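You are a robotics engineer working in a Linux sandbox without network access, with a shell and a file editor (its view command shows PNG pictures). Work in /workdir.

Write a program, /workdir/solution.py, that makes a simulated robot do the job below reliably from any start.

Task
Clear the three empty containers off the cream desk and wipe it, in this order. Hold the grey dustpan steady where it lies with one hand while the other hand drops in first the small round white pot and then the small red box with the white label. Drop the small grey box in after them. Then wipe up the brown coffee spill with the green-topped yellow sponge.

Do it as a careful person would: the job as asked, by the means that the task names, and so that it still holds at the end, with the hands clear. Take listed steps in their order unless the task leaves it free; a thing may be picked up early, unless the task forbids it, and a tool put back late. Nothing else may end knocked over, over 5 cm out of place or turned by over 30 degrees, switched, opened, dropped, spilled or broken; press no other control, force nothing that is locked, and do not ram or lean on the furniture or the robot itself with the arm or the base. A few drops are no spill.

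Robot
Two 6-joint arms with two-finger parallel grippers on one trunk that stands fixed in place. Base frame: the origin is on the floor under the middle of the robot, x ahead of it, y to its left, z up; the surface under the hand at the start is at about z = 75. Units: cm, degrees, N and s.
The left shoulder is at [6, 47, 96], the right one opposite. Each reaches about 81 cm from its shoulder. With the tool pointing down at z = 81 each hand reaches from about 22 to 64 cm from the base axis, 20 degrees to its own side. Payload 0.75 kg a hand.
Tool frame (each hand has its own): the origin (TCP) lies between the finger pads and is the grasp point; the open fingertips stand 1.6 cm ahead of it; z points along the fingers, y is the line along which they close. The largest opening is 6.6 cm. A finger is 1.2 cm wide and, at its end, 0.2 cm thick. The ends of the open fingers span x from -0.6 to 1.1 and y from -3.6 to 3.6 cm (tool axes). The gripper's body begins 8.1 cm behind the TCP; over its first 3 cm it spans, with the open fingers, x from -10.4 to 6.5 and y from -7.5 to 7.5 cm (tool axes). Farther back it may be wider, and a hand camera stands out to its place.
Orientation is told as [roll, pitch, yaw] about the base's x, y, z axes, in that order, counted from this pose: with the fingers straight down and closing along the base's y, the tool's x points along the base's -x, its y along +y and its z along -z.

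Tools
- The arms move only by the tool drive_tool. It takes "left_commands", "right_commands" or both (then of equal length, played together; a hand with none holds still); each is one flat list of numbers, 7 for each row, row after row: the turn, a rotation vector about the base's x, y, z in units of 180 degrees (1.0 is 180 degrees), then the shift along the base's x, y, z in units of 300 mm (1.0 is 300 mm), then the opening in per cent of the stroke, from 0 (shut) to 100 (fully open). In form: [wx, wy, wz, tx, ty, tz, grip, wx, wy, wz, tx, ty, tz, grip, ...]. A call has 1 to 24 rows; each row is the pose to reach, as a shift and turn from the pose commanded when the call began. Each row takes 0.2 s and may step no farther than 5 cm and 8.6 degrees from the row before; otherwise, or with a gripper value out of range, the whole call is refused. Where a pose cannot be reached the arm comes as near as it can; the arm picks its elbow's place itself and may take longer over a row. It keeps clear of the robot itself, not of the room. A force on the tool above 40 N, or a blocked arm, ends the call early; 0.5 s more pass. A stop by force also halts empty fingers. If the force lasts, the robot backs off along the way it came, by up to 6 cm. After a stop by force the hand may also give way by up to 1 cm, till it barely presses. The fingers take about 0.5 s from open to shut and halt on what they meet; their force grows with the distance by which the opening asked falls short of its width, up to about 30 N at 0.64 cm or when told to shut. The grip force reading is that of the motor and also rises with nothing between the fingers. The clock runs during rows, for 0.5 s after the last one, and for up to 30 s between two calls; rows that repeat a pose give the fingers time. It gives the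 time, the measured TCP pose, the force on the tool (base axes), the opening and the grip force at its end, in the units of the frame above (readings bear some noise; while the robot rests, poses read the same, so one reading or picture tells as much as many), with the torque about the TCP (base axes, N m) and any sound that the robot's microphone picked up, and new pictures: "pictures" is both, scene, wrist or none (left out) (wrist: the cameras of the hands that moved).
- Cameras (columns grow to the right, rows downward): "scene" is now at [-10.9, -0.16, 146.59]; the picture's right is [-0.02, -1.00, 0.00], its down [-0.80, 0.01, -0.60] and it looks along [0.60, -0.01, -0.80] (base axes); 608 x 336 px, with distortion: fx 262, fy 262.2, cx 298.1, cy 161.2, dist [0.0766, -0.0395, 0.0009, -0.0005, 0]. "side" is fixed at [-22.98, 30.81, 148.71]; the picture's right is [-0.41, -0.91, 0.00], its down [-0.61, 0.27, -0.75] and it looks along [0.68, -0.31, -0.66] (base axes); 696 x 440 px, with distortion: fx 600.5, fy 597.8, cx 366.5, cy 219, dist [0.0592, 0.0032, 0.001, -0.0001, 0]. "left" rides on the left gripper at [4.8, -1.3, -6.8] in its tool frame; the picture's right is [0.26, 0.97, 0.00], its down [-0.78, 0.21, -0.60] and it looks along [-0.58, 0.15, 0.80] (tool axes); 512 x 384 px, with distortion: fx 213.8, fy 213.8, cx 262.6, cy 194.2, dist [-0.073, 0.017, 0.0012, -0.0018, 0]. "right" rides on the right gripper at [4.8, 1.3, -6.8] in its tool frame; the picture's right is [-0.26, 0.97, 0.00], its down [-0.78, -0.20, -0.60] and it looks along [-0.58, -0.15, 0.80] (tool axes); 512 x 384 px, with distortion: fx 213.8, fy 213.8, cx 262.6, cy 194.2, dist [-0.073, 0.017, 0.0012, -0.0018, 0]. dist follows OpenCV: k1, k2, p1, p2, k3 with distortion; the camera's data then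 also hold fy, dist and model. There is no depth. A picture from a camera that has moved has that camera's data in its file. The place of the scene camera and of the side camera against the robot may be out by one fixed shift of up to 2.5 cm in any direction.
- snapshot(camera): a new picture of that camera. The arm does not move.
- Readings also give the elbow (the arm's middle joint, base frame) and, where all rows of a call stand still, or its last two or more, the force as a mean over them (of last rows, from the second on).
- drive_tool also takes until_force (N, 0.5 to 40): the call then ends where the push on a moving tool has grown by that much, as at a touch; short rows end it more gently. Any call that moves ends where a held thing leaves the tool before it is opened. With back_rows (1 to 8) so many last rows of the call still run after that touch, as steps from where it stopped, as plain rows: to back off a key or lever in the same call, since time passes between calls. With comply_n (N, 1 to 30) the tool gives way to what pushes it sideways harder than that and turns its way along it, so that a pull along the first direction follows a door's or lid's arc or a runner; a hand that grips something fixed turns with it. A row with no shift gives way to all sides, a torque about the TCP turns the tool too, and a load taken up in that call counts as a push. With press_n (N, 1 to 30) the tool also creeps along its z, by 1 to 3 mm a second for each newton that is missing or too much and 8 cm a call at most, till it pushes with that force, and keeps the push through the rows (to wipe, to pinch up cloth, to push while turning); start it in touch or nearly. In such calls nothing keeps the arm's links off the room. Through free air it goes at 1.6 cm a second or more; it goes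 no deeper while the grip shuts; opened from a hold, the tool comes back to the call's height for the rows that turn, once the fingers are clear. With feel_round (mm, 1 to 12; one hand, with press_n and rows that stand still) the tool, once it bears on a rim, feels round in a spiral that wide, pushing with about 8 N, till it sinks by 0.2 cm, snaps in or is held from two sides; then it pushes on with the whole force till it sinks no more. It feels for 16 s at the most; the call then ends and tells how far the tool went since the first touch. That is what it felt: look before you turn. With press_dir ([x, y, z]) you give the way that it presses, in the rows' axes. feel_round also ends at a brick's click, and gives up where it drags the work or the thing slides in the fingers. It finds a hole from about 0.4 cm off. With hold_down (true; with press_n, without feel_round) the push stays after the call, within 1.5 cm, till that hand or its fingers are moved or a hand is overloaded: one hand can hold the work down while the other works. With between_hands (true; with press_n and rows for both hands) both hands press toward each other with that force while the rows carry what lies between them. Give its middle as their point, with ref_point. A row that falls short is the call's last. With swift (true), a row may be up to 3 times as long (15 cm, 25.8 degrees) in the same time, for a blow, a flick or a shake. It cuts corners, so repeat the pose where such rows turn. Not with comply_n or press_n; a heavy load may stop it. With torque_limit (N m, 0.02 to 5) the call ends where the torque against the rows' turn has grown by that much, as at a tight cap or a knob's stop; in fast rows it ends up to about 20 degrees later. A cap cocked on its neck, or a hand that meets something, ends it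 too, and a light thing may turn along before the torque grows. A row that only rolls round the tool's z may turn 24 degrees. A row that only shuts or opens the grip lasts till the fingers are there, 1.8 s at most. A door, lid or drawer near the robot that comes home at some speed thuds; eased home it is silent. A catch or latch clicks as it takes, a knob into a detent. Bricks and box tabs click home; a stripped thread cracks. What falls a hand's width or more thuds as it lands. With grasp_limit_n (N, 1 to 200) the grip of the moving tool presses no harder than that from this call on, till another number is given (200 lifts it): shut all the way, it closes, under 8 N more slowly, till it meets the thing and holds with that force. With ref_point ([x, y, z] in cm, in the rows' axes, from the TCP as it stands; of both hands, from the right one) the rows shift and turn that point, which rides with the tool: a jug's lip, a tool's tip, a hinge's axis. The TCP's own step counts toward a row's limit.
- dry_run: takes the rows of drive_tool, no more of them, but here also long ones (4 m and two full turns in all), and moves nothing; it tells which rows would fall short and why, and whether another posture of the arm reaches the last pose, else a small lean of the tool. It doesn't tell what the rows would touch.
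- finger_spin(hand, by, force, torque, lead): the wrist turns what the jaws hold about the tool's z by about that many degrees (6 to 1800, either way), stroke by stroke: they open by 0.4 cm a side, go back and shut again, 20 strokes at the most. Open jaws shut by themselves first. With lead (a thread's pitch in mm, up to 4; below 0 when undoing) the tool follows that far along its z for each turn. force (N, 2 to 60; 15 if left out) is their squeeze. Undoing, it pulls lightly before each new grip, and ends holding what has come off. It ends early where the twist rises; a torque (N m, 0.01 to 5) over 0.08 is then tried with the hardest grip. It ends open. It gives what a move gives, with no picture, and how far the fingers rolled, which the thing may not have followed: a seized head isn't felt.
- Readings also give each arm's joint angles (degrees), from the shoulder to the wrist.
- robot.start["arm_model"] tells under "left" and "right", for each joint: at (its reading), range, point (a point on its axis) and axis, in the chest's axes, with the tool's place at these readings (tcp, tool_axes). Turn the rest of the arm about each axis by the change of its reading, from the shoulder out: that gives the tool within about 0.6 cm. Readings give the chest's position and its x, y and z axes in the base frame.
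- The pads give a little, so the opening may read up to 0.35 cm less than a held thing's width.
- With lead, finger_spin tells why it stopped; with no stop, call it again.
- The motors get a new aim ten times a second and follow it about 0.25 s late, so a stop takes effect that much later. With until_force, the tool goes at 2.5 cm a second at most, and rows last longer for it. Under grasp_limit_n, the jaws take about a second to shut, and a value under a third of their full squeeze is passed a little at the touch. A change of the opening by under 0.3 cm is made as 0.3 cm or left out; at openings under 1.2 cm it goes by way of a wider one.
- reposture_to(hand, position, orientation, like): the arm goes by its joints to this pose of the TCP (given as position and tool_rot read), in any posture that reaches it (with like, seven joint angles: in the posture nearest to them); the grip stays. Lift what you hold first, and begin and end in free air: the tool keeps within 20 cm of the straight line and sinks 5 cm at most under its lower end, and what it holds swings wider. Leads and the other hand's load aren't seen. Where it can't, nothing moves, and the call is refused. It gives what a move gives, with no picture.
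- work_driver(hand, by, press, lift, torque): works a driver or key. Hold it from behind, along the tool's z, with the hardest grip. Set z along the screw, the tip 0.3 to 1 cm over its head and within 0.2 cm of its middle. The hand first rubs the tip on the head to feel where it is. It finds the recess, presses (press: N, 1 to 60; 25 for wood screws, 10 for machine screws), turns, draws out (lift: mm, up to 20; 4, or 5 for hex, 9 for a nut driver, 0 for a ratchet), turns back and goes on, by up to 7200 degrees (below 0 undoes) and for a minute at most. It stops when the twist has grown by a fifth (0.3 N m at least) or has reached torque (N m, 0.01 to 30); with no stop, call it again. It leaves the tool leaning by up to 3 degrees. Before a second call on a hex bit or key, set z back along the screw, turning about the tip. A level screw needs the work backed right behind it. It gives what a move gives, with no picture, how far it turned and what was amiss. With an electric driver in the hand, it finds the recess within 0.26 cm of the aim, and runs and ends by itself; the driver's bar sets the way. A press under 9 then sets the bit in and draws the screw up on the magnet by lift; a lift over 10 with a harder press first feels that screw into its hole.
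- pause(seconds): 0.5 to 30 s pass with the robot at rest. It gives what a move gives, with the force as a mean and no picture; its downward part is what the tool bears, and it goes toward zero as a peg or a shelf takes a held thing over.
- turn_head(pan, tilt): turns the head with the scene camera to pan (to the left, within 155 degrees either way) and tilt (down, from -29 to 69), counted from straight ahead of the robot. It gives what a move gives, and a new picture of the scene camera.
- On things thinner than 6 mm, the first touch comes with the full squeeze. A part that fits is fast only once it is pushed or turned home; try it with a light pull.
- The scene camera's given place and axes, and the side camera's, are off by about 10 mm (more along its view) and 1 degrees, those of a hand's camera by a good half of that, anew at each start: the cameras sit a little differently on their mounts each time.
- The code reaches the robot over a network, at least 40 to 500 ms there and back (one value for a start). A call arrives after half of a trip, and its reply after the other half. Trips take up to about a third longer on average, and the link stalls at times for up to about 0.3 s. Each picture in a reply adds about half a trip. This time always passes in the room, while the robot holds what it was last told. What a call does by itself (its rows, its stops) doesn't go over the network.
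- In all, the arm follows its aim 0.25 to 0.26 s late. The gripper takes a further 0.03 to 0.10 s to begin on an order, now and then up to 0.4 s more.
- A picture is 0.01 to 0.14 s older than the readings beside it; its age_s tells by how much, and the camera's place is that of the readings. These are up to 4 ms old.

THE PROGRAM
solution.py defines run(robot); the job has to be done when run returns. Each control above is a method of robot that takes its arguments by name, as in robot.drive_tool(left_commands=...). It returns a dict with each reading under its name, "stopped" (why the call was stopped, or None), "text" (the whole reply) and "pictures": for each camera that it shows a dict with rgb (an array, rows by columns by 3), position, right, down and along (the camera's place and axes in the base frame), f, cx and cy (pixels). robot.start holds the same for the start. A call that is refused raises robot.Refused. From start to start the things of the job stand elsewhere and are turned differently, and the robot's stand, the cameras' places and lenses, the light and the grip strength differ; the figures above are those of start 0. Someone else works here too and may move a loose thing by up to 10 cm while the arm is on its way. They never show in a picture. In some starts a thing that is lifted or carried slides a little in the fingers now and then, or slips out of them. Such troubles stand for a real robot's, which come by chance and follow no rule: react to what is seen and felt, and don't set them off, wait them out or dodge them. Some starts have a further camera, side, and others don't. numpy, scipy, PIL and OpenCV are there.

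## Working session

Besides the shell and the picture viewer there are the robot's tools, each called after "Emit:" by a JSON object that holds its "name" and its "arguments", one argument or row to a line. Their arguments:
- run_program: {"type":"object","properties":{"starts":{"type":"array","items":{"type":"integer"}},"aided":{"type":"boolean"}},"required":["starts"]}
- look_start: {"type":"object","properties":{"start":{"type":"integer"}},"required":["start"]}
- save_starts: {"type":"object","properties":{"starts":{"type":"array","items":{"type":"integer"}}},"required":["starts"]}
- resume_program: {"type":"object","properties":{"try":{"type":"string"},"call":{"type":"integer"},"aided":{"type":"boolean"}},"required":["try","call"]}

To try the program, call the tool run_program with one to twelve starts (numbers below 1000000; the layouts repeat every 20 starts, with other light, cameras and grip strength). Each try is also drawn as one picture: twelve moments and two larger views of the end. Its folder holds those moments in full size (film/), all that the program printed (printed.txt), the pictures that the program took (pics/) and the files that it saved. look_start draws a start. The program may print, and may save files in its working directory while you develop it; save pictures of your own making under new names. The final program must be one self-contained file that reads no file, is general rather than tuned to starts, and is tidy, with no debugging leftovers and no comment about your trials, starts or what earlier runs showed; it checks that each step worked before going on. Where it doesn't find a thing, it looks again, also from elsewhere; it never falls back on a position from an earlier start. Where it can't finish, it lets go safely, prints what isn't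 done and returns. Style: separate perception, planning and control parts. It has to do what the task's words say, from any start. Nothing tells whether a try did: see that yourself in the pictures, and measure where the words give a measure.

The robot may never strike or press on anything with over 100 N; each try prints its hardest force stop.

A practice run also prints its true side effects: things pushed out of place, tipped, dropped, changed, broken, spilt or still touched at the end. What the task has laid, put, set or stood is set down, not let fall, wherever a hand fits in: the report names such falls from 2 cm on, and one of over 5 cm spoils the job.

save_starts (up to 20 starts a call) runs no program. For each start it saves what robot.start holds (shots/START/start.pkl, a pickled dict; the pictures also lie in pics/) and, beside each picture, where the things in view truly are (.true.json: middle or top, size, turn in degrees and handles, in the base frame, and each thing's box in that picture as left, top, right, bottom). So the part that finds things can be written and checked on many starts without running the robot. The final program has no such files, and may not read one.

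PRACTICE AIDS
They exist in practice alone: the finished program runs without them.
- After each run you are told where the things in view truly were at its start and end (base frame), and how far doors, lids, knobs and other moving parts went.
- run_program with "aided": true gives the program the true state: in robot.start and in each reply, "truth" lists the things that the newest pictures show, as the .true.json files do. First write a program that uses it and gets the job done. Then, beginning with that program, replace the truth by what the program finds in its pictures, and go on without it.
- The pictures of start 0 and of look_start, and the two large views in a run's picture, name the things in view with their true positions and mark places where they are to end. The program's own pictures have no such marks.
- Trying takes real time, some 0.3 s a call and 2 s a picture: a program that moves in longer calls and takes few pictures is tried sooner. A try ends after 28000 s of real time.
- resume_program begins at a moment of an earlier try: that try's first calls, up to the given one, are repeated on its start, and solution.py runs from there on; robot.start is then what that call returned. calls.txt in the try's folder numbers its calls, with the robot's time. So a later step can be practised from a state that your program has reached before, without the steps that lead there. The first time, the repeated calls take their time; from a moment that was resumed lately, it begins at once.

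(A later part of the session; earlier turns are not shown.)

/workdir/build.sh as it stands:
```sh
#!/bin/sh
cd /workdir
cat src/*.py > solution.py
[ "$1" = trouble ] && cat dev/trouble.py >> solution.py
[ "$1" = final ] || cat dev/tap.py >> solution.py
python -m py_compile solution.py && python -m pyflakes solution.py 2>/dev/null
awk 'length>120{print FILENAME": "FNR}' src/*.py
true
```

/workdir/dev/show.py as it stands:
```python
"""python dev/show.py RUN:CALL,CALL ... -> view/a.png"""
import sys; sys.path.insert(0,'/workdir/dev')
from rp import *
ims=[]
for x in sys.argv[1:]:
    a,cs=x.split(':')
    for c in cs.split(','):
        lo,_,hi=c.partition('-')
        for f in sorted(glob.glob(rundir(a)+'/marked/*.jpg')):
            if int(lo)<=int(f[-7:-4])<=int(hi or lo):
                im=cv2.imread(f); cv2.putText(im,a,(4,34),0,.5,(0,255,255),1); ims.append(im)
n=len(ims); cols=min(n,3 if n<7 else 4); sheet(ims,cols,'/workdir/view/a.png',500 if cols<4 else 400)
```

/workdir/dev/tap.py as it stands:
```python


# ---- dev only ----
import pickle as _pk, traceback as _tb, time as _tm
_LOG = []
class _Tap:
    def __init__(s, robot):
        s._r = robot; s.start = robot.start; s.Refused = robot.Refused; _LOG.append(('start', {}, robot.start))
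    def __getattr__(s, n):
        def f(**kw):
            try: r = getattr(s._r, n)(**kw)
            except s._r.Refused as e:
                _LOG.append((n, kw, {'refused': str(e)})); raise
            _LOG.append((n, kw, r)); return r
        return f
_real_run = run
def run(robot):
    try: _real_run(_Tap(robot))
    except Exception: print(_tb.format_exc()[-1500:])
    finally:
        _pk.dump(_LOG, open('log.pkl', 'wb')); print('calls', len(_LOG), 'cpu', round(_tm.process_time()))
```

```bash
cd /workdir && export OMP_NUM_THREADS=1 OPENBLAS_NUM_THREADS=1 && python dev/show.py 29.217:42-85 2>&1 | tail -3; ls view | head; grep -n -i -B6 -A4 "force" runs/029_*214/trace.txt | head -60
```

```text
a.png
b.png
b0.png
b1.png
bad.png
o.png
o2.png
rp0.png
rp1.png
rp2.png
147-145 l n 3 t 235  43.6 -15.0  87.7 lag -0.3  0.2 -3.3 F -4 6 -7 op 6.60 g0 set_opening<withdraw  
148-[146] place left red b e-0.0,-0.3,+0.3,+1 s0.56 c0.53  
149-147 r n 3 t 237  25.2 -23.5  80.0 lag -0.3 -0.3  0.4 F 1 3 -1 op 3.69 g0 set_opening<let_go  
150-148 r n 6 t 239  25.0 -23.6  90.9 lag -0.4 -0.4 -0.4 F 1 2 -10 op 3.69 g0 rise<withdraw  
151-149 r n 3 t 240  25.0 -23.5  91.1 lag -0.5 -0.4 -0.2 F 4 6 -6 op 6.57 g0 set_opening<withdraw  
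152-150 r n10 t 243  24.8 -34.9 113.3 lag  0.3  0.2 -0.1 F -0 2 -8 op 6.57 g0 _t<go  
153:152 l n14 t 246  47.9  -9.4  86.7 lag -13.6 -27.4 -0.5 F -21 26 1 op 6.60 g0 _t<go  row 4 (left hand): the force on the tool passed its li
154:153 l n12 t 247  50.6  -5.6  85.5 lag -11.0 -23.6 -1.8 F -21 24 2 op 6.60 g0 _t<go  row 4 (left hand): the force on the tool passed its li
155:Setback: stopped in row 4 (left hand): the force on the tool passed its limit at 40 N (the readings are from after the stop); the commanded pose is now the measured one.
156-154 l n 2 t 248  50.5  -5.8  87.1 lag -0.1 -0.2 -1.9 F -5 6 -4 op 6.60 g0 rise<recover  
157-156 l n10 t 252  61.7  17.3  84.6 lag -0.1 -0.5 -2.7 F 23 -14 -4 op 6.60 g0 _t<go  
158-[157] close left grey box ('grey  e+0.6,-0.4,+0.2,-0', 'vs exp', array([-0.22, -0.08,  0.18]), -0.6)
159-158 l n 1 t 253  61.9  17.7  84.6 lag -0.1 -0.5 -2.6 F 27 -15 -3 op 6.60 g0 descend<take  
```

```bash
cd /workdir && cat src/6_job.py
```

```text
# ======================================================================================
# The job
# ======================================================================================

class Stuck(Exception):
    """The job can't go on."""


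class Skills:
    """Looking, moving and gripping: perception, planning and control put together."""

    def __init__(self, robot):
        self.link, self.world = Link(robot), World()
        self.arms = {side: ArmModel(side, robot.start) for side in SIDES}
        self.calibration = Calibration({side: arm.shoulder for side, arm in self.arms.items()})
        self.planner = Planner(self.arms, self.calibration, self.world)
        self.hands = {side: Hand(side, self.link, self.calibration) for side in SIDES}

    # ---- Moving ------------------------------------------------------------------------

    def free_sides(self):
        return [side for side in SIDES if self.hands[side].load is None]

    def space(self, side):
        load = self.hands[side].load
        return self.planner.space(side, self.hands[OTHER[side]].tool, () if load is None else (load.name,))

    def route(self, side, goal):
        hand = self.hands[side]
        rim = hand.load and hand.load.grasp.held.outward(underside(self.world.things[hand.load.name].shape))
        return self.space(side).route(hand.tool, goal, hand.opening, rim)

    def go(self, side, goal):
        """Travel to a pose in free air; if need be, the other hand makes room first."""
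        route, other = self.route(side, goal), OTHER[side]
        if route is None and self.hands[other].load is None:
            retreat = self.route(other, self.planner.parking(other))
            if retreat is not None:
                self.hands[other].travel(retreat)
                route = self.route(side, goal)
        if route is None:
            raise Setback(f"the {side} hand has no clear way")
        self.hands[side].travel(route)
        self.hands[side].check_grip()

    def park(self, *sides):
        for side in sides:
            parking = self.planner.parking(side)
            if np.linalg.norm(self.hands[side].tool.p - parking.p) > 4:
                self.go(side, parking)

    # ---- Looking -----------------------------------------------------------------------

    def framed(self, view):
        """A view with its camera where it truly is, and the robot and its load hidden."""
        view.camera, view.hidden = self.calibration.camera(view), np.zeros_like(view.hidden)
        for side, hand in self.hands.items():
            if side != view.source:
                view.hide_spheres(*self.arms[side].spheres(hand.tool, hand.opening))
            elif side in self.calibration.mounts:
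                hide_fingers(view, self.calibration.mounts[side], hand.opening)
            if hand.load is not None and hand.load.name != PAN:
                carried = hand.tool @ hand.load.grasp.held
                view.hide(carried.outward(self.world.things[hand.load.name].shape.body[0] * 1.2), 3)
        self.world.balance(view)
        return view

    def view(self, source):
        tool = None if source == "scene" else self.link.read(source)
        return self.framed(View(self.link.picture(source), source, tool))

    def look_at(self, side, point, distance, twist=0.0):
        """A hand camera's view of a point, or None if the hand can't get a view of it."""
        tool = self.planner.viewpoint(self.space(side), point, distance, twist)
        if tool is None or self.route(side, tool) is None:
            return None
        self.go(side, tool)
        return self.view(side)

    def views_of(self, *points):
        """Views from ever more places: from the head, then from the free hands over points and the desk."""
        yield self.view("scene")
        self.park(*self.free_sides())
        yield self.view("scene")
        spots = [np.r_[self.world.corner + (x, y), DESK_Z] for y in (-12, -32, -52) for x in (12, 32)]
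        for point, twist in [*itertools.product(points, (0, -50, 50)), *itertools.product(spots, (0,))]:
            for side in sorted(self.free_sides(), key=lambda s: abs(self.arms[s].shoulder[1] - point[1])):
                self.park(*(other for other in self.free_sides() if other != side))
                view = self.look_at(side, point, 18, twist)
                if view is not None:
                    yield view
                    break

    def check_pan(self):
        """Make sure with the head camera that the dustpan still lies where it did."""
        before = self.world.things[PAN].pose
        self.world.follow_pan(self.view("scene"))
        if PAN in self.world.unseen or not self.world.things[PAN].pose.is_near(before, 1.0, 4):
            raise Setback("the dustpan is not where it was")

    def close_up(self, side, name, expected):
        """A thing's pose as a hand near to it sees it, which takes up what is left of that hand's error."""
        view = self.view(side)
        if name == PAN:
            self.check_pan()
            return expected.shifted(handle_offset(view, expected) * expected.R[:, 1])
        found = self.world.close_up(view, name, expected)
        if found is None:
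            self.world.unseen.add(name)
            self.world.update(view)
            raise Setback(f"the {name} is not where it was")
        return found

    # ---- Gripping ----------------------------------------------------------------------

    def take(self, side, name, grasp):
        """Bring a hand round a thing, looking twice on the way, and grip it."""
        hand, pose, (far, near, grip) = self.hands[side], self.world.things[name].pose, grasp.path
        self.go(side, pose @ far)
        hand.set_opening(grasp.opening)
        pose = self.close_up(side, name, pose)
        hand.descend(pose @ far, pose @ near, early_touch=1.0)
        pose = self.close_up(side, name, pose)
        hand.descend(pose @ near, pose @ grip)
        hand.grip(Load(name, grasp, pose.shifted(((hand.tool @ grasp.held).p - pose.p) * UP)))

    def set_down(self, side, tool, height, early_touch=1.5):
        """From this height over a tool pose, lower the load, let it go and draw back."""
        hand = self.hands[side]
        hand.descend(tool.shifted(height * UP), tool, early_touch)
        hand.check_grip()
        self.withdraw(side)

    def withdraw(self, side):
        """Let go and rise. The sponge springs back to the fingers' width, so it is left the way it was entered."""
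        hand = self.hands[side]
        load = hand.load
        resting = hand.tool @ load.grasp.held
        if load.name in CONTAINERS and self.world.is_in_pan(resting.p):
            self.world.lose(load.name, resting.p)
        hand.let_go()
        if load.name == SPONGE:
            hand.follow(hand.tool, [resting @ load.grasp.path[1]])
        hand.rise(CARRY_LIFT)
        hand.set_opening(FULL_OPENING)

    def put_back(self, side, pose, height=CARRY_LIFT):
        tool = pose @ self.hands[side].load.grasp.held.inverse()
        self.go(side, tool.shifted(height * UP))
        self.set_down(side, tool, height)

    def recover(self):
        """After a setback: note what was lost, put back what is still carried, and get clear of the desk."""
        for side, hand in self.hands.items():
            if hand.load is not None and not hand.holds:
                self.world.lose(hand.load.name, (hand.tool @ hand.load.grasp.held).p)
                hand.load = None
                hand.set_opening(FULL_OPENING)
            if hand.load is not None and hand.load.name == PAN:
                continue
            if hand.tool.p[2] < DESK_Z + CARRY_LIFT + 2:
                hand.rise(DESK_Z + CARRY_LIFT + 3 - hand.tool.p[2])
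            if hand.load is None:
                hand.set_opening(FULL_OPENING)
            else:
                self.put_back(side, hand.load.origin)


class Job(Skills):
    """The steps of the job, each checked before the next."""

    ATTEMPTS = 8
    CALIBRATION_LOOKS = ((26, -40), (15, 0), (20, 35))      # distance and twist
    WIPE_HEIGHT, WIPE_DEEPER = 0.25, 0.25                   # the hand sinks a little as it begins to rub

    def __init__(self, robot):
        super().__init__(robot)
        self.sponge_home, self.wipes, self.unconfirmed = None, 0, []

    def steps(self):
        return [("finding the things", self.survey),
                *((f"dropping in the {name}", lambda name=name: self.clear(name)) for name in CONTAINERS),
                ("wiping up the spill", self.wipe)]

    def run(self):
        steps = self.steps()
        for index, (_, step) in enumerate(steps):
            try:
                self.persist(step)
            except Stuck as reason:
                print(f"Not done: {', '.join(title for title, _ in steps[index:])} ({reason}).")
                break
        else:
            print("Done.")
        for name in self.unconfirmed:
            print(f"Not confirmed: the {name} came down over the dustpan and is nowhere else, but doesn't show in it.")
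        self.leave()

    def persist(self, step):
        for attempt in range(self.ATTEMPTS):
            try:
                if attempt:
                    self.recover()
                return step()
            except Setback as setback:
                print(f"Setback: {setback}.")
        raise Stuck("too many setbacks")

    def unload(self):
        """Set down whatever is still carried, right where it is."""
        for side, hand in self.hands.items():
            if hand.load is not None and hand.load.name != PAN:
                height = (hand.tool @ hand.load.grasp.held).p[2] - DESK_Z
                self.set_down(side, hand.tool.shifted(-height * UP), height, early_touch=height)

    def leave(self):
        """End with the hands empty and clear."""
        for action in 2 * [self.recover, self.unload, self.release_pan, lambda: self.park(*SIDES)]:
            try:
                action()
            except Setback as setback:
                print(f"Setback: {setback}.")

    # ---- Finding the things ------------------------------------------------------------

    def survey(self):
        world = self.world
        for hand in self.hands.values():
            hand.rise(max(110 - hand.tool.p[2], 0.0))
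        self.park(*SIDES)
        for pan, tilt in ((0, 52), (-10, 58), (12, 46)):
            scene = self.framed(View(self.link.head_picture(pan, tilt)))
            world.corner = find_desk_corner(scene)
            if world.corner is not None:
                break
        else:
            raise Stuck("the desk can't be seen")
        world.update(scene)
        self.calibrate(scene)
        self.locate(PAN, *CONTAINERS, SPONGE)

    def calibrate(self, scene):
        """Look at the things with each hand from a few places, and make all the views agree."""
        world, views = self.world, [scene]
        small = [world.things[name].pose.p for name in (*CONTAINERS, SPONGE) if name in world.things]
        targets = {"left": np.mean(small, axis=0) if small else np.r_[world.corner + (20, -20), DESK_Z],
                   "right": (world.things[PAN].pose.outward([3, 0, 0]) if PAN in world.things
                             else np.r_[world.corner + (15, -42), DESK_Z])}
        for side in SIDES:
            looks = [self.look_at(side, targets[side], *look) for look in self.CALIBRATION_LOOKS]
            looks.append(self.look_at(side, targets[OTHER[side]], 18))
            looks = [view for view in looks if view is not None]
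            if not looks:
                raise Setback(f"the {side} hand can't get a view of the desk")
            self.calibration.mounts[side] = fit_mount(looks)
            views += looks
            self.park(side)
        for reach in (7.0, 2.0):
            views = [self.framed(view) for view in views]
            sightings = agreeing([s for view in views for s in world.sightings_near_known_places(view, reach)])
            if not sightings:
                raise Setback("nothing is seen on the desk")
            poses = self.calibration.adjust(sightings)
            for name, pose in poses.items():
                world.place(replace(world.things[name], pose=pose))
            scene = self.framed(scene)
            corner = find_desk_corner(scene)
            world.corner = world.corner if corner is None else corner
            world.spill = None
            world.unseen.add(BOTTLE)
            world.find_unseen(scene)
            confirmed = {sighting.name for sighting in sightings if sighting.view.source != "scene"}
            world.unseen |= {*CONTAINERS, SPONGE} - confirmed
            world.find_unseen(*(self.framed(view) for view in views))

    def look_for(self, *names):
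        """Look from more and more places until it is known where these things are; returns those still missing."""
        known = [self.world.things[name].pose.p for name in names[-1:] if name in self.world.things]
        for view in self.views_of(*known):
            self.world.update(view)
            if self.world.unseen.isdisjoint(names):
                break
        return sorted(self.world.unseen.intersection(names))

    def locate(self, *names):
        missing = self.look_for(*names)
        for name in missing:
            self.world.widen_search(name)
        missing = missing and self.look_for(*names)
        if missing:
            raise Stuck(f"the {' and the '.join(missing)} can't be found")

    # ---- The containers ----------------------------------------------------------------

    def holder(self):
        return next((side for side, hand in self.hands.items() if hand.load and hand.load.name == PAN), None)

    def hold_pan(self, side, grasp):
        self.take(side, PAN, grasp)
        self.hands[side].raise_command(0.5)

    def release_pan(self):
        side = self.holder()
        if side is not None:
            self.withdraw(side)
            self.park(side)

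    def plan_for(self, name):
        if name == GREY_BOX:
            return self.planner.with_either_hand(name)
        names = [other for other in (POT, RED_BOX) if other not in self.world.cleared | self.world.unseen]
        side = self.holder()
        if side is not None:
            plan = self.planner.with_pan_held(names, (side, self.hands[side].tool))
            if plan is not None:
                return plan
            self.release_pan()
        return self.planner.with_pan_held(names) or self.planner.with_pan_held(names[:1])

    def clear(self, name):
        """Get one container into the dustpan."""
        world = self.world
        if name == GREY_BOX:
            self.release_pan()
        if world.lost_over_pan(name):
            self.account_for(name)
        self.locate(PAN, name)
        if name in world.cleared:
            return
        if name in world.tumbled:
            world.settle(name, list(itertools.islice(self.views_of(world.things[name].pose.p), 1, 5)))
        plan = self.plan_for(name)
        if plan is None:
            raise Stuck(f"no hand can bring the {name} to the dustpan")
        picker, other = plan.picker, OTHER[plan.picker]
        if plan.hold is not None and not plan.hold_late:
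            self.park(picker)
            self.hold_pan(other, plan.hold)
        elif self.holder() is None:
            self.park(other)
        pan = world.things[PAN].pose
        self.take(picker, name, plan.transfer.grasp)
        self.hands[picker].rise(CARRY_LIFT)
        self.go(picker, plan.transfer.release(pan).shifted(CARRY_LIFT * UP))
        if plan.hold_late:
            self.hold_pan(other, plan.hold)
        if self.holder() is None:
            self.check_pan()
        self.hands[other].check_grip()
        self.set_down(picker, plan.transfer.release(pan), CARRY_LIFT)
        self.check_cleared(picker, name, (pan @ plan.transfer.spot).p)

    def views_into_pan(self, side, spot):
        yield self.view(side)
        yield from filter(None, [self.look_at(side, spot, 16)])
        self.park(side)
        yield self.view("scene")

    def check_cleared(self, side, name, spot):
        """Make sure that a container that was let go over a spot lies in the dustpan."""
        if not any(self.world.search_pan(view, name) for view in self.views_into_pan(side, spot)):
            self.account_for(name)
        if name not in self.world.cleared:
            raise Setback(f"the {name} has missed the dustpan")

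    def account_for(self, name):
        """Look for a container that came down over the dustpan. If it is nowhere else, the job goes on."""
        if self.look_for(name):
            self.world.unseen.discard(name)
            self.world.cleared.add(name)
            self.unconfirmed.append(name)

    # ---- The spill ---------------------------------------------------------------------

    def look_for_stain(self):
        """Look at the spill's place until it is seen in full, and note what is left of it."""
        world = self.world
        for view in self.views_of(*([] if world.spill is None else [world.spill.mean(axis=0)])):
            if world.update_spill(view):
                return
        raise Stuck("the spill can't be seen")

    def scrub(self, side, stain):
        hand = self.hands[side]
        level = hand.load.origin.p[2] + self.WIPE_HEIGHT - self.WIPE_DEEPER * min(self.wipes, 4)
        strokes = self.planner.strokes(self.space(side), hand.load.grasp.held, stain, level)
        if not strokes:
            raise Setback("the sponge can't be brought to the stain")
        above = strokes[0].shifted(SPONGE_LIFT * UP)
        self.go(side, above)
        hand.descend(above, strokes[0], early_touch=1.0, tries=1)
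        hand.follow(strokes[0], strokes)
        self.wipes += 1
        hand.rise(SPONGE_LIFT)
        hand.check_grip()

    def sponge_is_home(self):
        pose, home = self.world.things[SPONGE].pose, self.sponge_home
        return home is None or np.linalg.norm((pose.p - home.p)[:2]) < 3.5 and abs(wrap(pose.yaw - home.yaw, 180)) < 22

    def wipe(self):
        """Wipe until no stain shows, and put the sponge back."""
        world = self.world
        for _ in range(self.ATTEMPTS + 1):
            self.locate(SPONGE)
            if world.spill is None or self.wipes and self.sponge_is_home():
                self.look_for_stain()
            if world.stain is None and self.sponge_is_home():
                return
            plan = self.planner.sponge_plan()
            if plan is None:
                raise Stuck("no hand can wipe with the sponge")
            side, grasp = plan
            self.park(OTHER[side])
            self.take(side, SPONGE, grasp)
            if self.sponge_home is None:
                self.sponge_home = self.hands[side].load.origin
            self.hands[side].rise(SPONGE_LIFT)
            if world.stain is not None:
                self.scrub(side, world.stain)
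            self.put_back(side, self.sponge_home, SPONGE_LIFT + 1)
            self.park(side)
        raise Stuck("the stain stays")


def run(robot):
    Job(robot).run()
```

```bash
cd /workdir && cat dev/show.py | head -20; sed -n 138,160p runs/029_*214/trace.txt; cat src/5_control.py
```

```text
"""python dev/show.py RUN:CALL,CALL ... -> view/a.png"""
import sys; sys.path.insert(0,'/workdir/dev')
from rp import *
ims=[]
for x in sys.argv[1:]:
    a,cs=x.split(':')
    for c in cs.split(','):
        lo,_,hi=c.partition('-')
        for f in sorted(glob.glob(rundir(a)+'/marked/*.jpg')):
            if int(lo)<=int(f[-7:-4])<=int(hi or lo):
                im=cv2.imread(f); cv2.putText(im,a,(4,34),0,.5,(0,255,255),1); ims.append(im)
n=len(ims); cols=min(n,3 if n<7 else 4); sheet(ims,cols,'/workdir/view/a.png',500 if cols<4 else 400)
136 l n 6 t 224  40.6  -4.4  85.2 lag -0.5  0.5 -3.0 F -2 3 -9 op 3.32 g10 rise<clear  
137 l n 6 t 226  43.5 -14.6  89.8 lag -0.2  0.4 -0.6 F -17 30 -1 op 3.32 g11 _t<go  
138 l n 2 t 226  43.9 -15.2  86.5 lag -0.0  0.2  0.2 F 5 -6 5 op 3.32 g11 descend<set_down  
139 l n 1 t 227  43.7 -14.9  83.5 lag  0.0  0.2  0.2 F 3 -4 5 op 3.32 g10 descend<set_down  
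140 l n 1 t 228  43.7 -15.1  82.1 lag -0.0  0.2  0.1 F 5 -8 6 op 3.32 g11 descend<set_down  
141 l n 1 t 229  43.6 -14.9  81.0 lag -0.1  0.3  0.2 F 4 -8 5 op 3.32 g11 descend<set_down  
142 l n 1 t 230  43.4 -14.9  79.6 lag -0.5  0.4 -0.5 F -18 29 6 op 3.32 g11 descend<set_down  
143 l n 3 t 232  43.4 -14.9  79.7 lag -0.4  0.3 -0.4 F -7 12 5 op 5.02 g0 set_opening<let_go  
144 l n 6 t 233  43.4 -15.0  87.2 lag -0.4  0.2 -3.8 F -3 3 -7 op 5.02 g0 rise<withdraw  
145 l n 3 t 235  43.6 -15.0  87.7 lag -0.3  0.2 -3.3 F -4 6 -7 op 6.60 g0 set_opening<withdraw  
[146] place left red b e-0.0,-0.3,+0.3,+1 s0.56 c0.53  
147 r n 3 t 237  25.2 -23.5  80.0 lag -0.3 -0.3  0.4 F 1 3 -1 op 3.69 g0 set_opening<let_go  
148 r n 6 t 239  25.0 -23.6  90.9 lag -0.4 -0.4 -0.4 F 1 2 -10 op 3.69 g0 rise<withdraw  
149 r n 3 t 240  25.0 -23.5  91.1 lag -0.5 -0.4 -0.2 F 4 6 -6 op 6.57 g0 set_opening<withdraw  
150 r n10 t 243  24.8 -34.9 113.3 lag  0.3  0.2 -0.1 F -0 2 -8 op 6.57 g0 _t<go  
152 l n14 t 246  47.9  -9.4  86.7 lag -13.6 -27.4 -0.5 F -21 26 1 op 6.60 g0 _t<go  row 4 (left hand): the force on the tool passed its li
153 l n12 t 247  50.6  -5.6  85.5 lag -11.0 -23.6 -1.8 F -21 24 2 op 6.60 g0 _t<go  row 4 (left hand): the force on the tool passed its li
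Setback: stopped in row 4 (left hand): the force on the tool passed its limit at 40 N (the readings are from after the stop); the commanded pose is now the measured one.
154 l n 2 t 248  50.5  -5.8  87.1 lag -0.1 -0.2 -1.9 F -5 6 -4 op 6.60 g0 rise<recover  
156 l n10 t 252  61.7  17.3  84.6 lag -0.1 -0.5 -2.7 F 23 -14 -4 op 6.60 g0 _t<go  
[157] close left grey box ('grey  e+0.6,-0.4,+0.2,-0', 'vs exp', array([-0.22, -0.08,  0.18]), -0.6)
158 l n 1 t 253  61.9  17.7  84.6 lag -0.1 -0.5 -2.6 F 27 -15 -3 op 6.60 g0 descend<take  
159 l n 1 t 254  62.3  17.8  84.4 lag -0.1 -0.3 -1.6 F 20 -11 -1 op 6.60 g0 descend<take  


# ======================================================================================
# Control
# ======================================================================================

class Setback(Exception):
    """A step went wrong; it may be tried again."""


class Link:
    """The robot's latest readings, and the pose and opening that each hand was last told."""

    ROWS_PER_CALL, ROW_CM, ROW_DEGREES = 24, 4.0, 7.0

    def __init__(self, robot):
        self.robot, self.readings = robot, dict(robot.start)
        self.told = {side: self.read(side) for side in SIDES}
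        self.told_opening = dict.fromkeys(SIDES, FULL_OPENING)

    def read(self, side):
        return Pose(np.array(self.readings[f"{side}_position"]),
                    turn("xyz", self.readings[f"{side}_tool_rot"]) @ FINGERS_DOWN)

    def picture(self, camera):
        return self.robot.snapshot(camera=camera)["pictures"][camera]

    def head_picture(self, pan, tilt):
        return self.robot.turn_head(pan=pan, tilt=tilt)["pictures"]["scene"]

    def drive(self, side, poses, **options):
        """Command these poses in turn, with more rows between those that lie far apart.

        Returns why the robot stopped, or None, and the poses that are still to go.
        """
        while poses:
            rows, last = [], self.told[side]
            for pose in poses:
                length = max(np.linalg.norm(pose.p - last.p) / self.ROW_CM, last.angle_to(pose) / self.ROW_DEGREES)
                rows += [last.towards(pose, share) for share in np.linspace(0, 1, int(length) + 2)[1:]]
                last = pose
            stopped = self._call(side, rows[:self.ROWS_PER_CALL], options)
            if stopped:
                row = re.search(r"row (\d+)", stopped)
                return stopped, rows[int(row[1]) if row else 0:] or rows[-1:]
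            poses = rows[self.ROWS_PER_CALL:]
        return None, []

    def _call(self, side, rows, options):
        origin, grip = self.told[side], 100 * min(self.told_opening[side] / FULL_OPENING, 1.0)
        commands = [float(number) for row in rows
                    for number in (*turn_between(origin.R, row.R) / np.pi, *(row.p - origin.p) / 30, grip)]
        try:
            reply = self.robot.drive_tool(**{f"{side}_commands": commands}, pictures="none", **options)
        except self.robot.Refused as refusal:
            raise Setback(f"a move was refused: {refusal}") from refusal
        self.readings.update(reply)
        self.told[side] = rows[-1]
        if reply["stopped"] or "out of reach" in reply["text"]:
            for reset in SIDES if reply["stopped"] else (side,):
                self.told[reset] = self.read(reset).shifted(0.4 * UP)
        return reply["stopped"]


@dataclass
class Load:
    """A thing in the fingers: how it is held, and where it was taken from."""
    name: str
    grasp: Grasp
    origin: Pose


class Hand:
    """Steers one soft arm by its readings, in true poses.

    Friction leaves the arm above its command on the way down and well below it on the way up,
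    so places close to the desk are reached from above and in steps.
    """

    GRIP_FORCE, SPONGE_SQUEEZE, RESTARTS = 12.0, 1.7, 10
    RISE_LAG, BLOCKED_LAG, BLOCKED_FORCE = 2.3, 2.2, 9.0

    def __init__(self, side, link, calibration):
        self.side, self.link, self.calibration = side, link, calibration
        self.load = None

    @property
    def tool(self):
        return self.calibration.true_tool(self.side, self.link.read(self.side))

    @property
    def opening(self):
        return self.link.readings[f"{self.side}_opening"]

    @property
    def lag(self):
        """How far the hand stands above its command."""
        return self.link.read(self.side).p[2] - self.link.told[self.side].p[2]

    def drive(self, poses, **options):
        """Drive on after a stop that may be harmless, unless the load is gone.

        A soft thing that shifts in the fingers stops a move, and so may the friction of an outstretched arm.
        """
        force_stops = 0
        for _ in range(self.RESTARTS):
            stopped, poses = self.link.drive(self.side, poses, **options)
            if not stopped:
                return
            self.check_grip()
            force_stops += "left the tool" not in stopped
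            if force_stops > 1:
                break
        raise Setback(stopped)

    def travel(self, route):
        aims = self.calibration.as_read(self.side, route).shifted(TRAVEL_RAISE * UP)
        self.drive([*aims[1:], aims[-1]])

    def raise_command(self, height):
        told = self.link.told[self.side]
        self.drive([told.shifted(z * UP) for z in np.linspace(0, height, int(height / 2) + 2)[1:]])

    def rise(self, height):
        self.raise_command(max(self.lag + self.RISE_LAG, 0.0) + height)

    def follow(self, start, goals):
        """Move the command in the same way as the goals lie from a start."""
        told, start = self.link.told[self.side], self.calibration.as_read(self.side, start)
        goals = [self.calibration.as_read(self.side, goal) for goal in goals]
        self.drive([Pose(told.p + goal.p - start.p, goal.R @ start.R.T @ told.R) for goal in goals])

    def step(self, goal):
        """Move the command by what the hand is short of a goal; false if something holds the hand up."""
        self.follow(self.tool, [goal])
        return self.lag < self.BLOCKED_LAG or self.link.readings[f"{self.side}_force"][2] < self.BLOCKED_FORCE

    def descend(self, start, goal, early_touch=0.0, tries=3):
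        """Come down along the line from start to goal; a touch up to `early_touch` above it will do."""
        length = left = np.linalg.norm(goal.p - start.p)
        free = True
        while free and tries:
            left = max(left - max(1.2, 0.4 * left), 0.0)
            free = self.step(goal.towards(start, left / length))
            miss = self.tool.p - goal.p
            if left == 0:
                tries = 0 if miss[2] < 0.2 and np.linalg.norm(miss[:2]) < 0.5 else tries - 1
        if not free:
            self.raise_command(1.0)
        if self.tool.p[2] - goal.p[2] > 0.7 + early_touch:
            raise Setback(f"the {self.side} hand met something on its way down")

    def set_opening(self, opening):
        if opening != self.link.told_opening[self.side]:
            self.link.told_opening[self.side] = opening
            self.drive([self.link.told[self.side]] * 3, grasp_limit_n=self.GRIP_FORCE)

    def grip(self, load):
        self.set_opening(self.SPONGE_SQUEEZE if load.name == SPONGE else 0.0)
        self.load = load
        self.check_grip()

    def let_go(self):
        width, self.load = self.load.grasp.width, None
        self.set_opening(min(width + FINGER_PLAY, FULL_OPENING))

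    @property
    def holds(self):
        """Whether the fingers still feel their load."""
        if self.load.name == SPONGE:
            return self.link.readings[f"{self.side}_grip_force"] > 2.5
        return abs(self.opening - self.load.grasp.width) < 0.8

    def check_grip(self):
        if self.load is not None and not self.holds:
            raise Setback(f"the {self.load.name} is not held")
```

View /workdir/view/a.png

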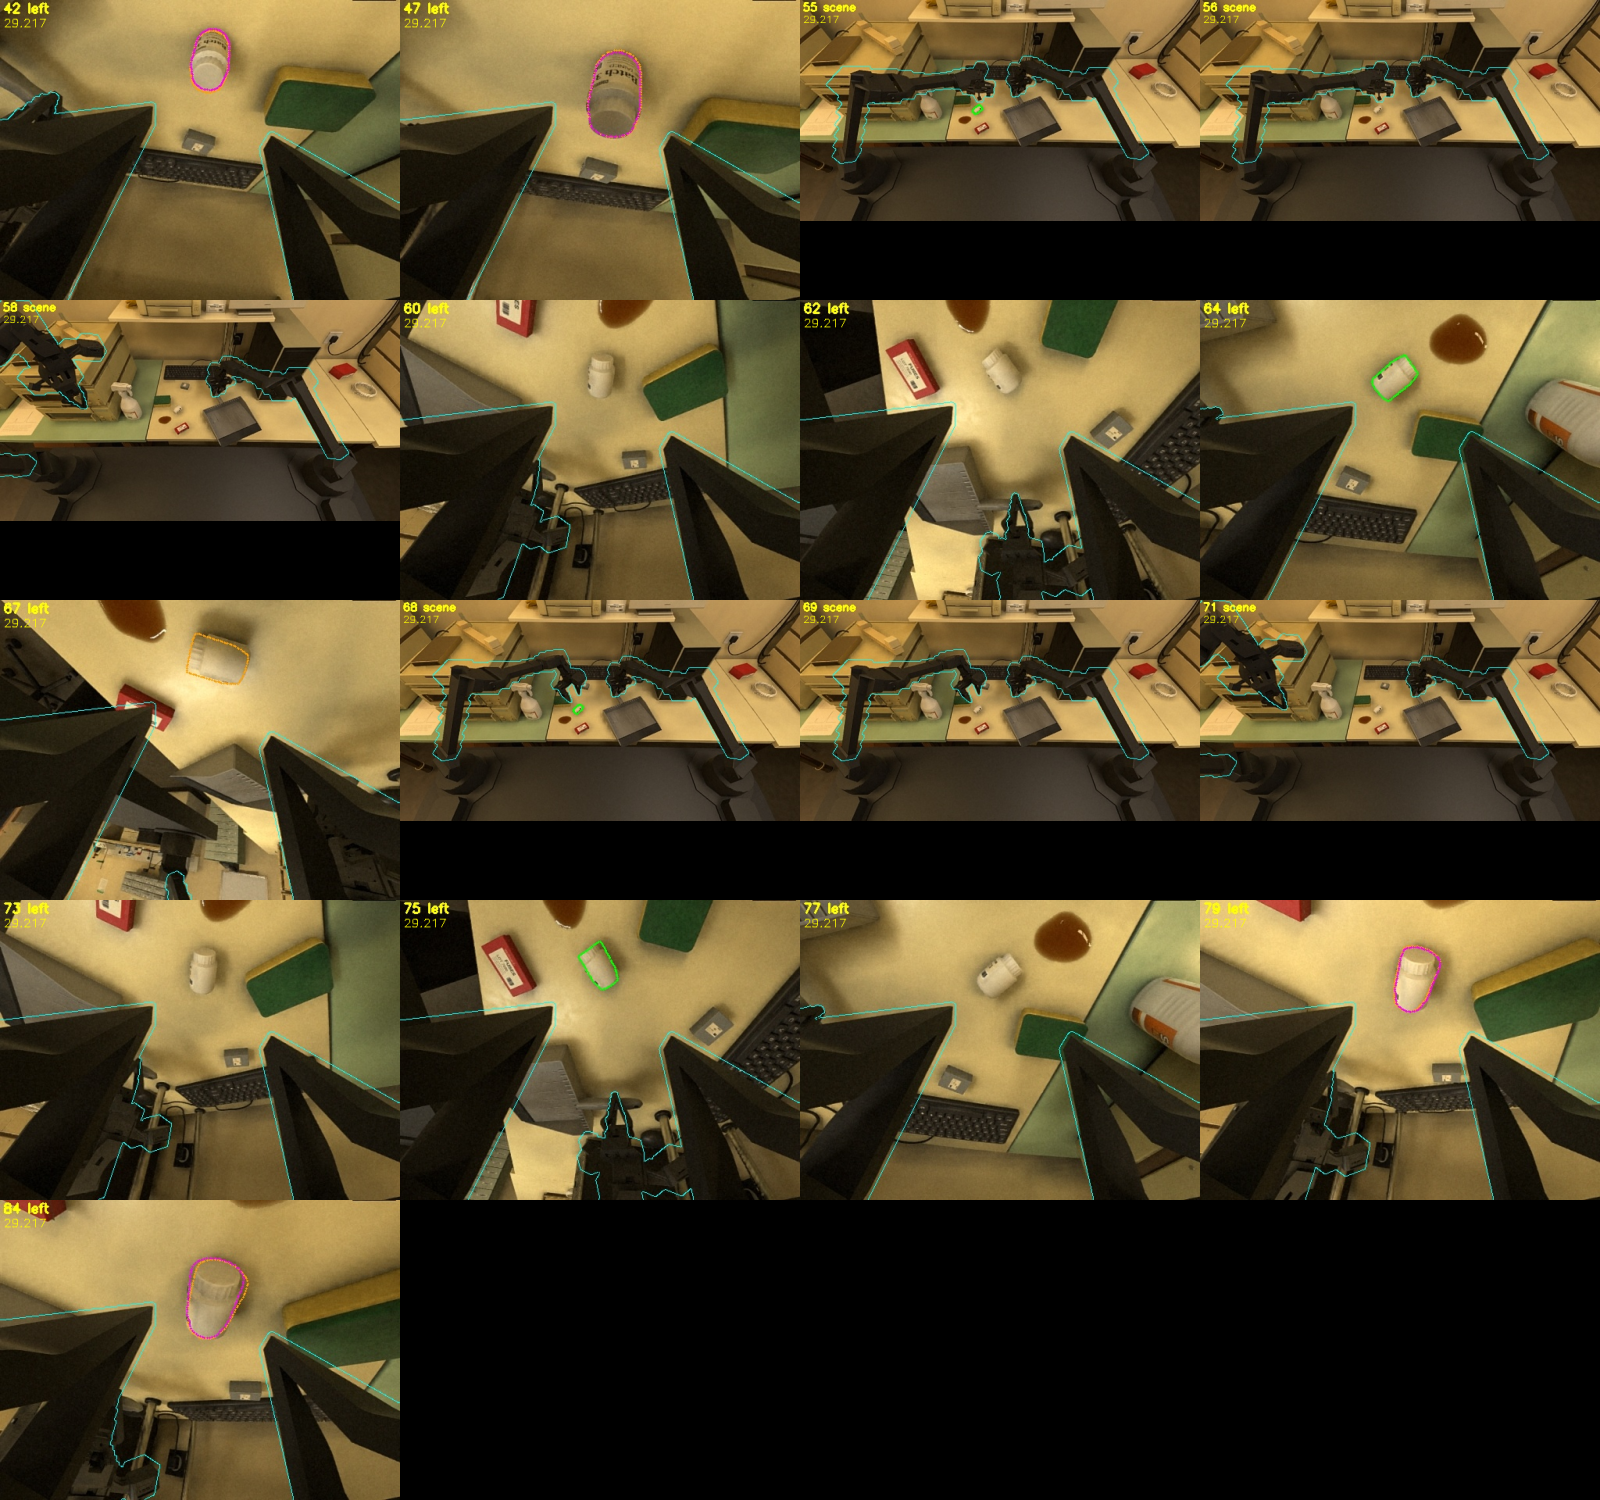

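```bash
cd /workdir && ./build.sh final && tail -8 solution.py && grep -n -i -E "truth|pickle|open\(|debug|start [0-9]|trial|run [0-9]" solution.py; cp solution.py /tmp/final_v3.py
```

```text
                self.scrub(side, world.stain)
            self.put_back(side, self.sponge_home, SPONGE_LIFT + 1)
            self.park(side)
        raise Stuck("the stain stays")


def run(robot):
    Job(robot).run()
```

Emit:
{"name": "run_program", "arguments": {
  "starts": [314,317,313,306,301,307,308,300,305,316,303,315]
}}

```text
start 314: the program ran to its end; ended at 273 s after 176 calls; force stops 0; side effects: none; picture: runs/030_start314/film.png
truly, at the start (base frame, cm): dustpan middle [37.0, -21.0, 78.2], turned 9.0 degrees; tablet pot middle [48.2, 5.8, 77.5], turned -146.0 degrees; spare parts box middle [36.8, 0.2, 75.9], turned -84.0 degrees; washer box middle [63.3, 17.7, 76.0], turned 50.0 degrees; sponge middle [49.6, 16.5, 76.6]; alcohol spray bottle trigger middle [39.7, 30.5, 94.5], turned to -0.0 degrees (shut 0.0, open 20.0); alcohol spray bottle middle [40.2, 33.5, 87.0], turned 80.0 degrees; short stack detector power switch middle [35.0, 44.0, 91.8], turned to -7.0 degrees (shut -7.0, open 7.0); short stack detector zero key middle [35.3, 48.0, 93.6], slid to -0.0 (shut 0.0, open 0.3); short stack detector lamp key middle [35.3, 48.0, 91.4], slid to -0.0 (shut 0.0, open 0.3); printer power switch middle [66.1, -0.5, 119.8], turned to 7.0 degrees (shut -7.0, open 7.0); short stack pump power switch middle [35.0, 44.0, 78.2], turned to -7.0 degrees (shut -7.0, open 7.0); short stack pump test key middle [35.3, 48.0, 80.0], slid to -0.0 (shut 0.0, open 0.3); short stack pump run key middle [35.3, 48.0, 77.8], slid to -0.0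 (shut 0.0, open 0.3); desk drawer middle [45.3, -4.5, 61.0], slid to 0.0 (shut 0.0, open 30.0)
truly, at the end (base frame, cm): dustpan middle [36.9, -21.0, 78.2], turned 11.0 degrees; tablet pot middle [38.0, -12.1, 77.9], turned -145.0 degrees; spare parts box middle [44.2, -13.5, 76.3], turned -59.0 degrees; washer box middle [39.2, -17.3, 76.4], turned -43.0 degrees; sponge middle [50.3, 16.0, 76.6]; degasser power switch middle [35.0, 44.9, 104.9], turned to -7.0 degrees (shut -7.0, open 7.0); alcohol spray bottle trigger middle [39.7, 30.5, 94.5], turned to -0.0 degrees (shut 0.0, open 20.0); short stack detector power switch middle [35.0, 44.0, 91.8], turned to -7.0 degrees (shut -7.0, open 7.0); short stack detector zero key middle [35.3, 48.0, 93.6], slid to -0.0 (shut 0.0, open 0.3); short stack detector lamp key middle [35.3, 48.0, 91.4], slid to -0.0 (shut 0.0, open 0.3); alcohol spray bottle middle [40.2, 33.5, 87.0], turned 80.0 degrees; computer power key middle [50.9, -49.5, 85.0], slid to -0.0 (shut 0.0, open 0.3); short stack detector door middle [36.0, 63.3, 95.1], turned to 0.0 degrees (shut 0.0, open 115.0); short stack pump test key middle [35.3, 48.0, 80.0], slid to -0.0 (shut 0.0, open 0.3); short stack pump power switch middle [35.0, 44.0, 78.2], turned to -7.0 degrees (shut -7.0, open 7.0)
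truly, parts that move: alcohol spray bottle trigger turns from 0 (shut) to 20 (open) degrees: -0 at the start, -0 to -0 on the way, -0 at the end; short stack detector power switch turns from -7 (shut) to 7 (open) degrees: -7 at the start, -7 to -7 on the way, -7 at the end; short stack detector zero key slides from 0 (shut) to 3 (open) mm: -0 at the start, -0 to -0 on the way, -0 at the end; short stack detector lamp key slides from 0 (shut) to 3 (open) mm: -0 at the start, -0 to -0 on the way, -0 at the end; printer power switch turns from -7 (shut) to 7 (open) degrees: 7 at the start, 7 to 7 on the way, 7 at the end; short stack pump power switch turns from -7 (shut) to 7 (open) degrees: -7 at the start, -7 to -7 on the way, -7 at the end; short stack pump test key slides from 0 (shut) to 3 (open) mm: -0 at the start, -0 to -0 on the way, -0 at the end; short stack pump run key slides from 0 (shut) to 3 (open) mm: -0 at the start, -0 to -0 on the way, -0 at the end
Setback: the grey box is not held.
Done.

start 317: the program ran to its end; ended at 270 s after 152 calls; force stops 0; side effects: none; picture: runs/030_start317/film.png
truly, at the start (base frame, cm): dustpan middle [41.5, -17.0, 78.2], turned -155.0 degrees; tablet pot middle [45.6, 7.7, 77.5], turned -80.0 degrees; spare parts box middle [31.1, 7.1, 75.9], turned -56.0 degrees; washer box middle [62.5, 7.0, 76.0], turned -17.0 degrees; sponge middle [49.1, 19.7, 76.6]; alcohol spray bottle trigger middle [39.7, 30.5, 94.5], turned to -0.0 degrees (shut 0.0, open 20.0); degasser power switch middle [35.0, 44.9, 104.9], turned to -7.0 degrees (shut -7.0, open 7.0); alcohol spray bottle middle [40.2, 33.5, 87.0], turned 80.0 degrees; short stack detector power switch middle [35.0, 44.0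, 91.8], turned to -7.0 degrees (shut -7.0, open 7.0); short stack detector zero key middle [35.3, 48.0, 93.6], slid to -0.0 (shut 0.0, open 0.3); short stack detector lamp key middle [35.3, 48.0, 91.4], slid to -0.0 (shut 0.0, open 0.3); printer power switch middle [66.1, -0.5, 119.8], turned to 7.0 degrees (shut -7.0, open 7.0); short stack pump power switch middle [35.0, 44.0, 78.2], turned to -7.0 degrees (shut -7.0, open 7.0); short stack pump test key middle [35.3, 48.0, 80.0], slid to -0.0 (shut 0.0, open 0.3); short stack pump run key middle [35.3, 48.0, 77.8], slid to -0.0 (shut 0.0, open 0.3); desk drawer middle [45.3, -4.5, 61.0], slid to 0.0 (shut 0.0, open 30.0)
truly, at the end (base frame, cm): dustpan middle [41.5, -17.0, 78.2], turned -155.0 degrees; tablet pot middle [30.2, -12.5, 77.9], turned -62.0 degrees; spare parts box middle [37.1, -11.8, 76.3], turned -48.0 degrees; washer box middle [33.1, -17.9, 76.4], turned -49.0 degrees; sponge middle [49.5, 20.0, 76.6]; degasser power switch middle [35.0, 44.9, 104.9], turned to -7.0 degrees (shut -7.0, open 7.0); alcohol spray bottle trigger middle [39.7, 30.5, 94.5], turned to -0.0 degrees (shut 0.0, open 20.0); short stack detector power switch middle [35.0, 44.0, 91.8], turned to -7.0 degrees (shut -7.0, open 7.0); alcohol spray bottle middle [40.2, 33.5, 87.0], turned 80.0 degrees; short stack detector door middle [36.1, 63.3, 95.1], turned to 0.0 degrees (shut 0.0, open 115.0); short stack pump test key middle [35.3, 48.0, 80.0], slid to -0.0 (shut 0.0, open 0.3); short stack pump power switch middle [35.0, 44.0, 78.2], turned to -7.0 degrees (shut -7.0, open 7.0); computer power key middle [50.9, -49.5, 85.0], slid to -0.0 (shut 0.0, open 0.3)
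truly, parts that move: alcohol spray bottle trigger turns from 0 (shut) to 20 (open) degrees: -0 at the start, -0 to -0 on the way, -0 at the end; degasser power switch turns from -7 (shut) to 7 (open) degrees: -7 at the start, -7 to -7 on the way, -7 at the end; short stack detector power switch turns from -7 (shut) to 7 (open) degrees: -7 at the start, -7 to -7 on the way, -7 at the end; short stack detector zero key slides from 0 (shut) to 3 (open) mm: -0 at the start, -0 to -0 on the way, -0 at the end; short stack detector lamp key slides from 0 (shut) to 3 (open) mm: -0 at the start, -0 to -0 on the way, -0 at the end; printer power switch turns from -7 (shut) to 7 (open) degrees: 7 at the start, 7 to 7 on the way, 7 at the end; short stack pump power switch turns from -7 (shut) to 7 (open) degrees: -7 at the start, -7 to -7 on the way, -7 at the end; short stack pump test key slides from 0 (shut) to 3 (open) mm: -0 at the start, -0 to -0 on the way, -0 at the end
Done.

start 313: the program ran to its end; ended at 258 s after 151 calls; force stops 0; side effects: none; picture: runs/030_start313/film.png
truly, at the start (base frame, cm): dustpan middle [34.3, -16.9, 78.2], turned -27.0 degrees; tablet pot middle [50.4, 7.4, 77.5], turned 109.0 degrees; spare parts box middle [32.4, 7.2, 75.9], turned 47.0 degrees; washer box middle [57.4, 10.1, 76.0], turned 111.0 degrees; sponge middle [45.1, 16.0, 76.6]; alcohol spray bottle trigger middle [34.7, 30.5, 94.5], turned to -0.0 degrees (shut 0.0, open 20.0); degasser power switch middle [30.0, 44.9, 104.9], turned to -7.0 degrees (shut -7.0, open 7.0); alcohol spray bottle middle [35.2, 33.5, 87.0], turned 80.0 degrees; short stack detector power switch middle [30.0, 44.0, 91.8], turned to -7.0 degrees (shut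 -7.0, open 7.0); short stack detector zero key middle [30.3, 48.0, 93.6], slid to -0.0 (shut 0.0, open 0.3); short stack detector lamp key middle [30.3, 48.0, 91.4], slid to -0.0 (shut 0.0, open 0.3); spare parts box middle [70.0, -9.5, 118.5], turned -90.0 degrees; printer paper tray middle [70.3, 11.5, 117.4], slid to 0.0 (shut 0.0, open 17.0); spare leak tray middle [54.1, 53.0, 110.9], turned -129.0 degrees; short stack pump power switch middle [30.0, 44.0, 78.2], turned to -7.0 degrees (shut -7.0, open 7.0); short stack pump test key middle [30.3, 48.0, 80.0], slid to -0.0 (shut 0.0, open 0.3)
truly, at the end (base frame, cm): dustpan middle [34.2, -17.0, 78.2], turned -26.0 degrees; tablet pot middle [41.2, -10.6, 77.9], turned 80.0 degrees; spare parts box middle [42.0, -18.2, 76.3], turned 111.0 degrees; washer box middle [36.9, -16.9, 76.4], turned 13.0 degrees; sponge middle [45.8, 15.3, 76.6]; alcohol spray bottle trigger middle [34.7, 30.5, 94.5], turned to -0.0 degrees (shut 0.0, open 20.0); short stack detector power switch middle [30.0, 44.0, 91.8], turned to -7.0 degrees (shut -7.0, open 7.0); alcohol spray bottle middle [35.2, 33.5, 87.0], turned 80.0 degrees; short stack detector door middle [31.1, 63.3, 95.1], turned to 0.0 degrees (shut 0.0, open 115.0); computer power key middle [45.9, -49.5, 85.0], slid to -0.0 (shut 0.0, open 0.3); spare leak tray middle [54.1, 53.0, 110.9], turned -129.0 degrees; interface board case middle [46.0, 67.5, 108.5], turned -86.0 degrees
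truly, parts that move: alcohol spray bottle trigger turns from 0 (shut) to 20 (open) degrees: -0 at the start, -0 to -0 on the way, -0 at the end; degasser power switch turns from -7 (shut) to 7 (open) degrees: -7 at the start, -7 to -7 on the way, -7 at the end; short stack detector power switch turns from -7 (shut) to 7 (open) degrees: -7 at the start, -7 to -7 on the way, -7 at the end; short stack detector zero key slides from 0 (shut) to 3 (open) mm: -0 at the start, -0 to -0 on the way, -0 at the end; short stack detector lamp key slides from 0 (shut) to 3 (open) mm: -0 at the start, -0 to -0 on the way, -0 at the end; printer paper tray slides from 0 (shut) to 170 (open) mm: 0 at the start, 0 to 0 on the way, 0 at the end; short stack pump power switch turns from -7 (shut) to 7 (open) degrees: -7 at the start, -7 to -7 on the way, -7 at the end; short stack pump test key slides from 0 (shut) to 3 (open) mm: -0 at the start, -0 to -0 on the way, -0 at the end
Done.

start 306: the program ran to its end; ended at 274 s after 178 calls; force stops 0; side effects: none; picture: runs/030_start306/film.png
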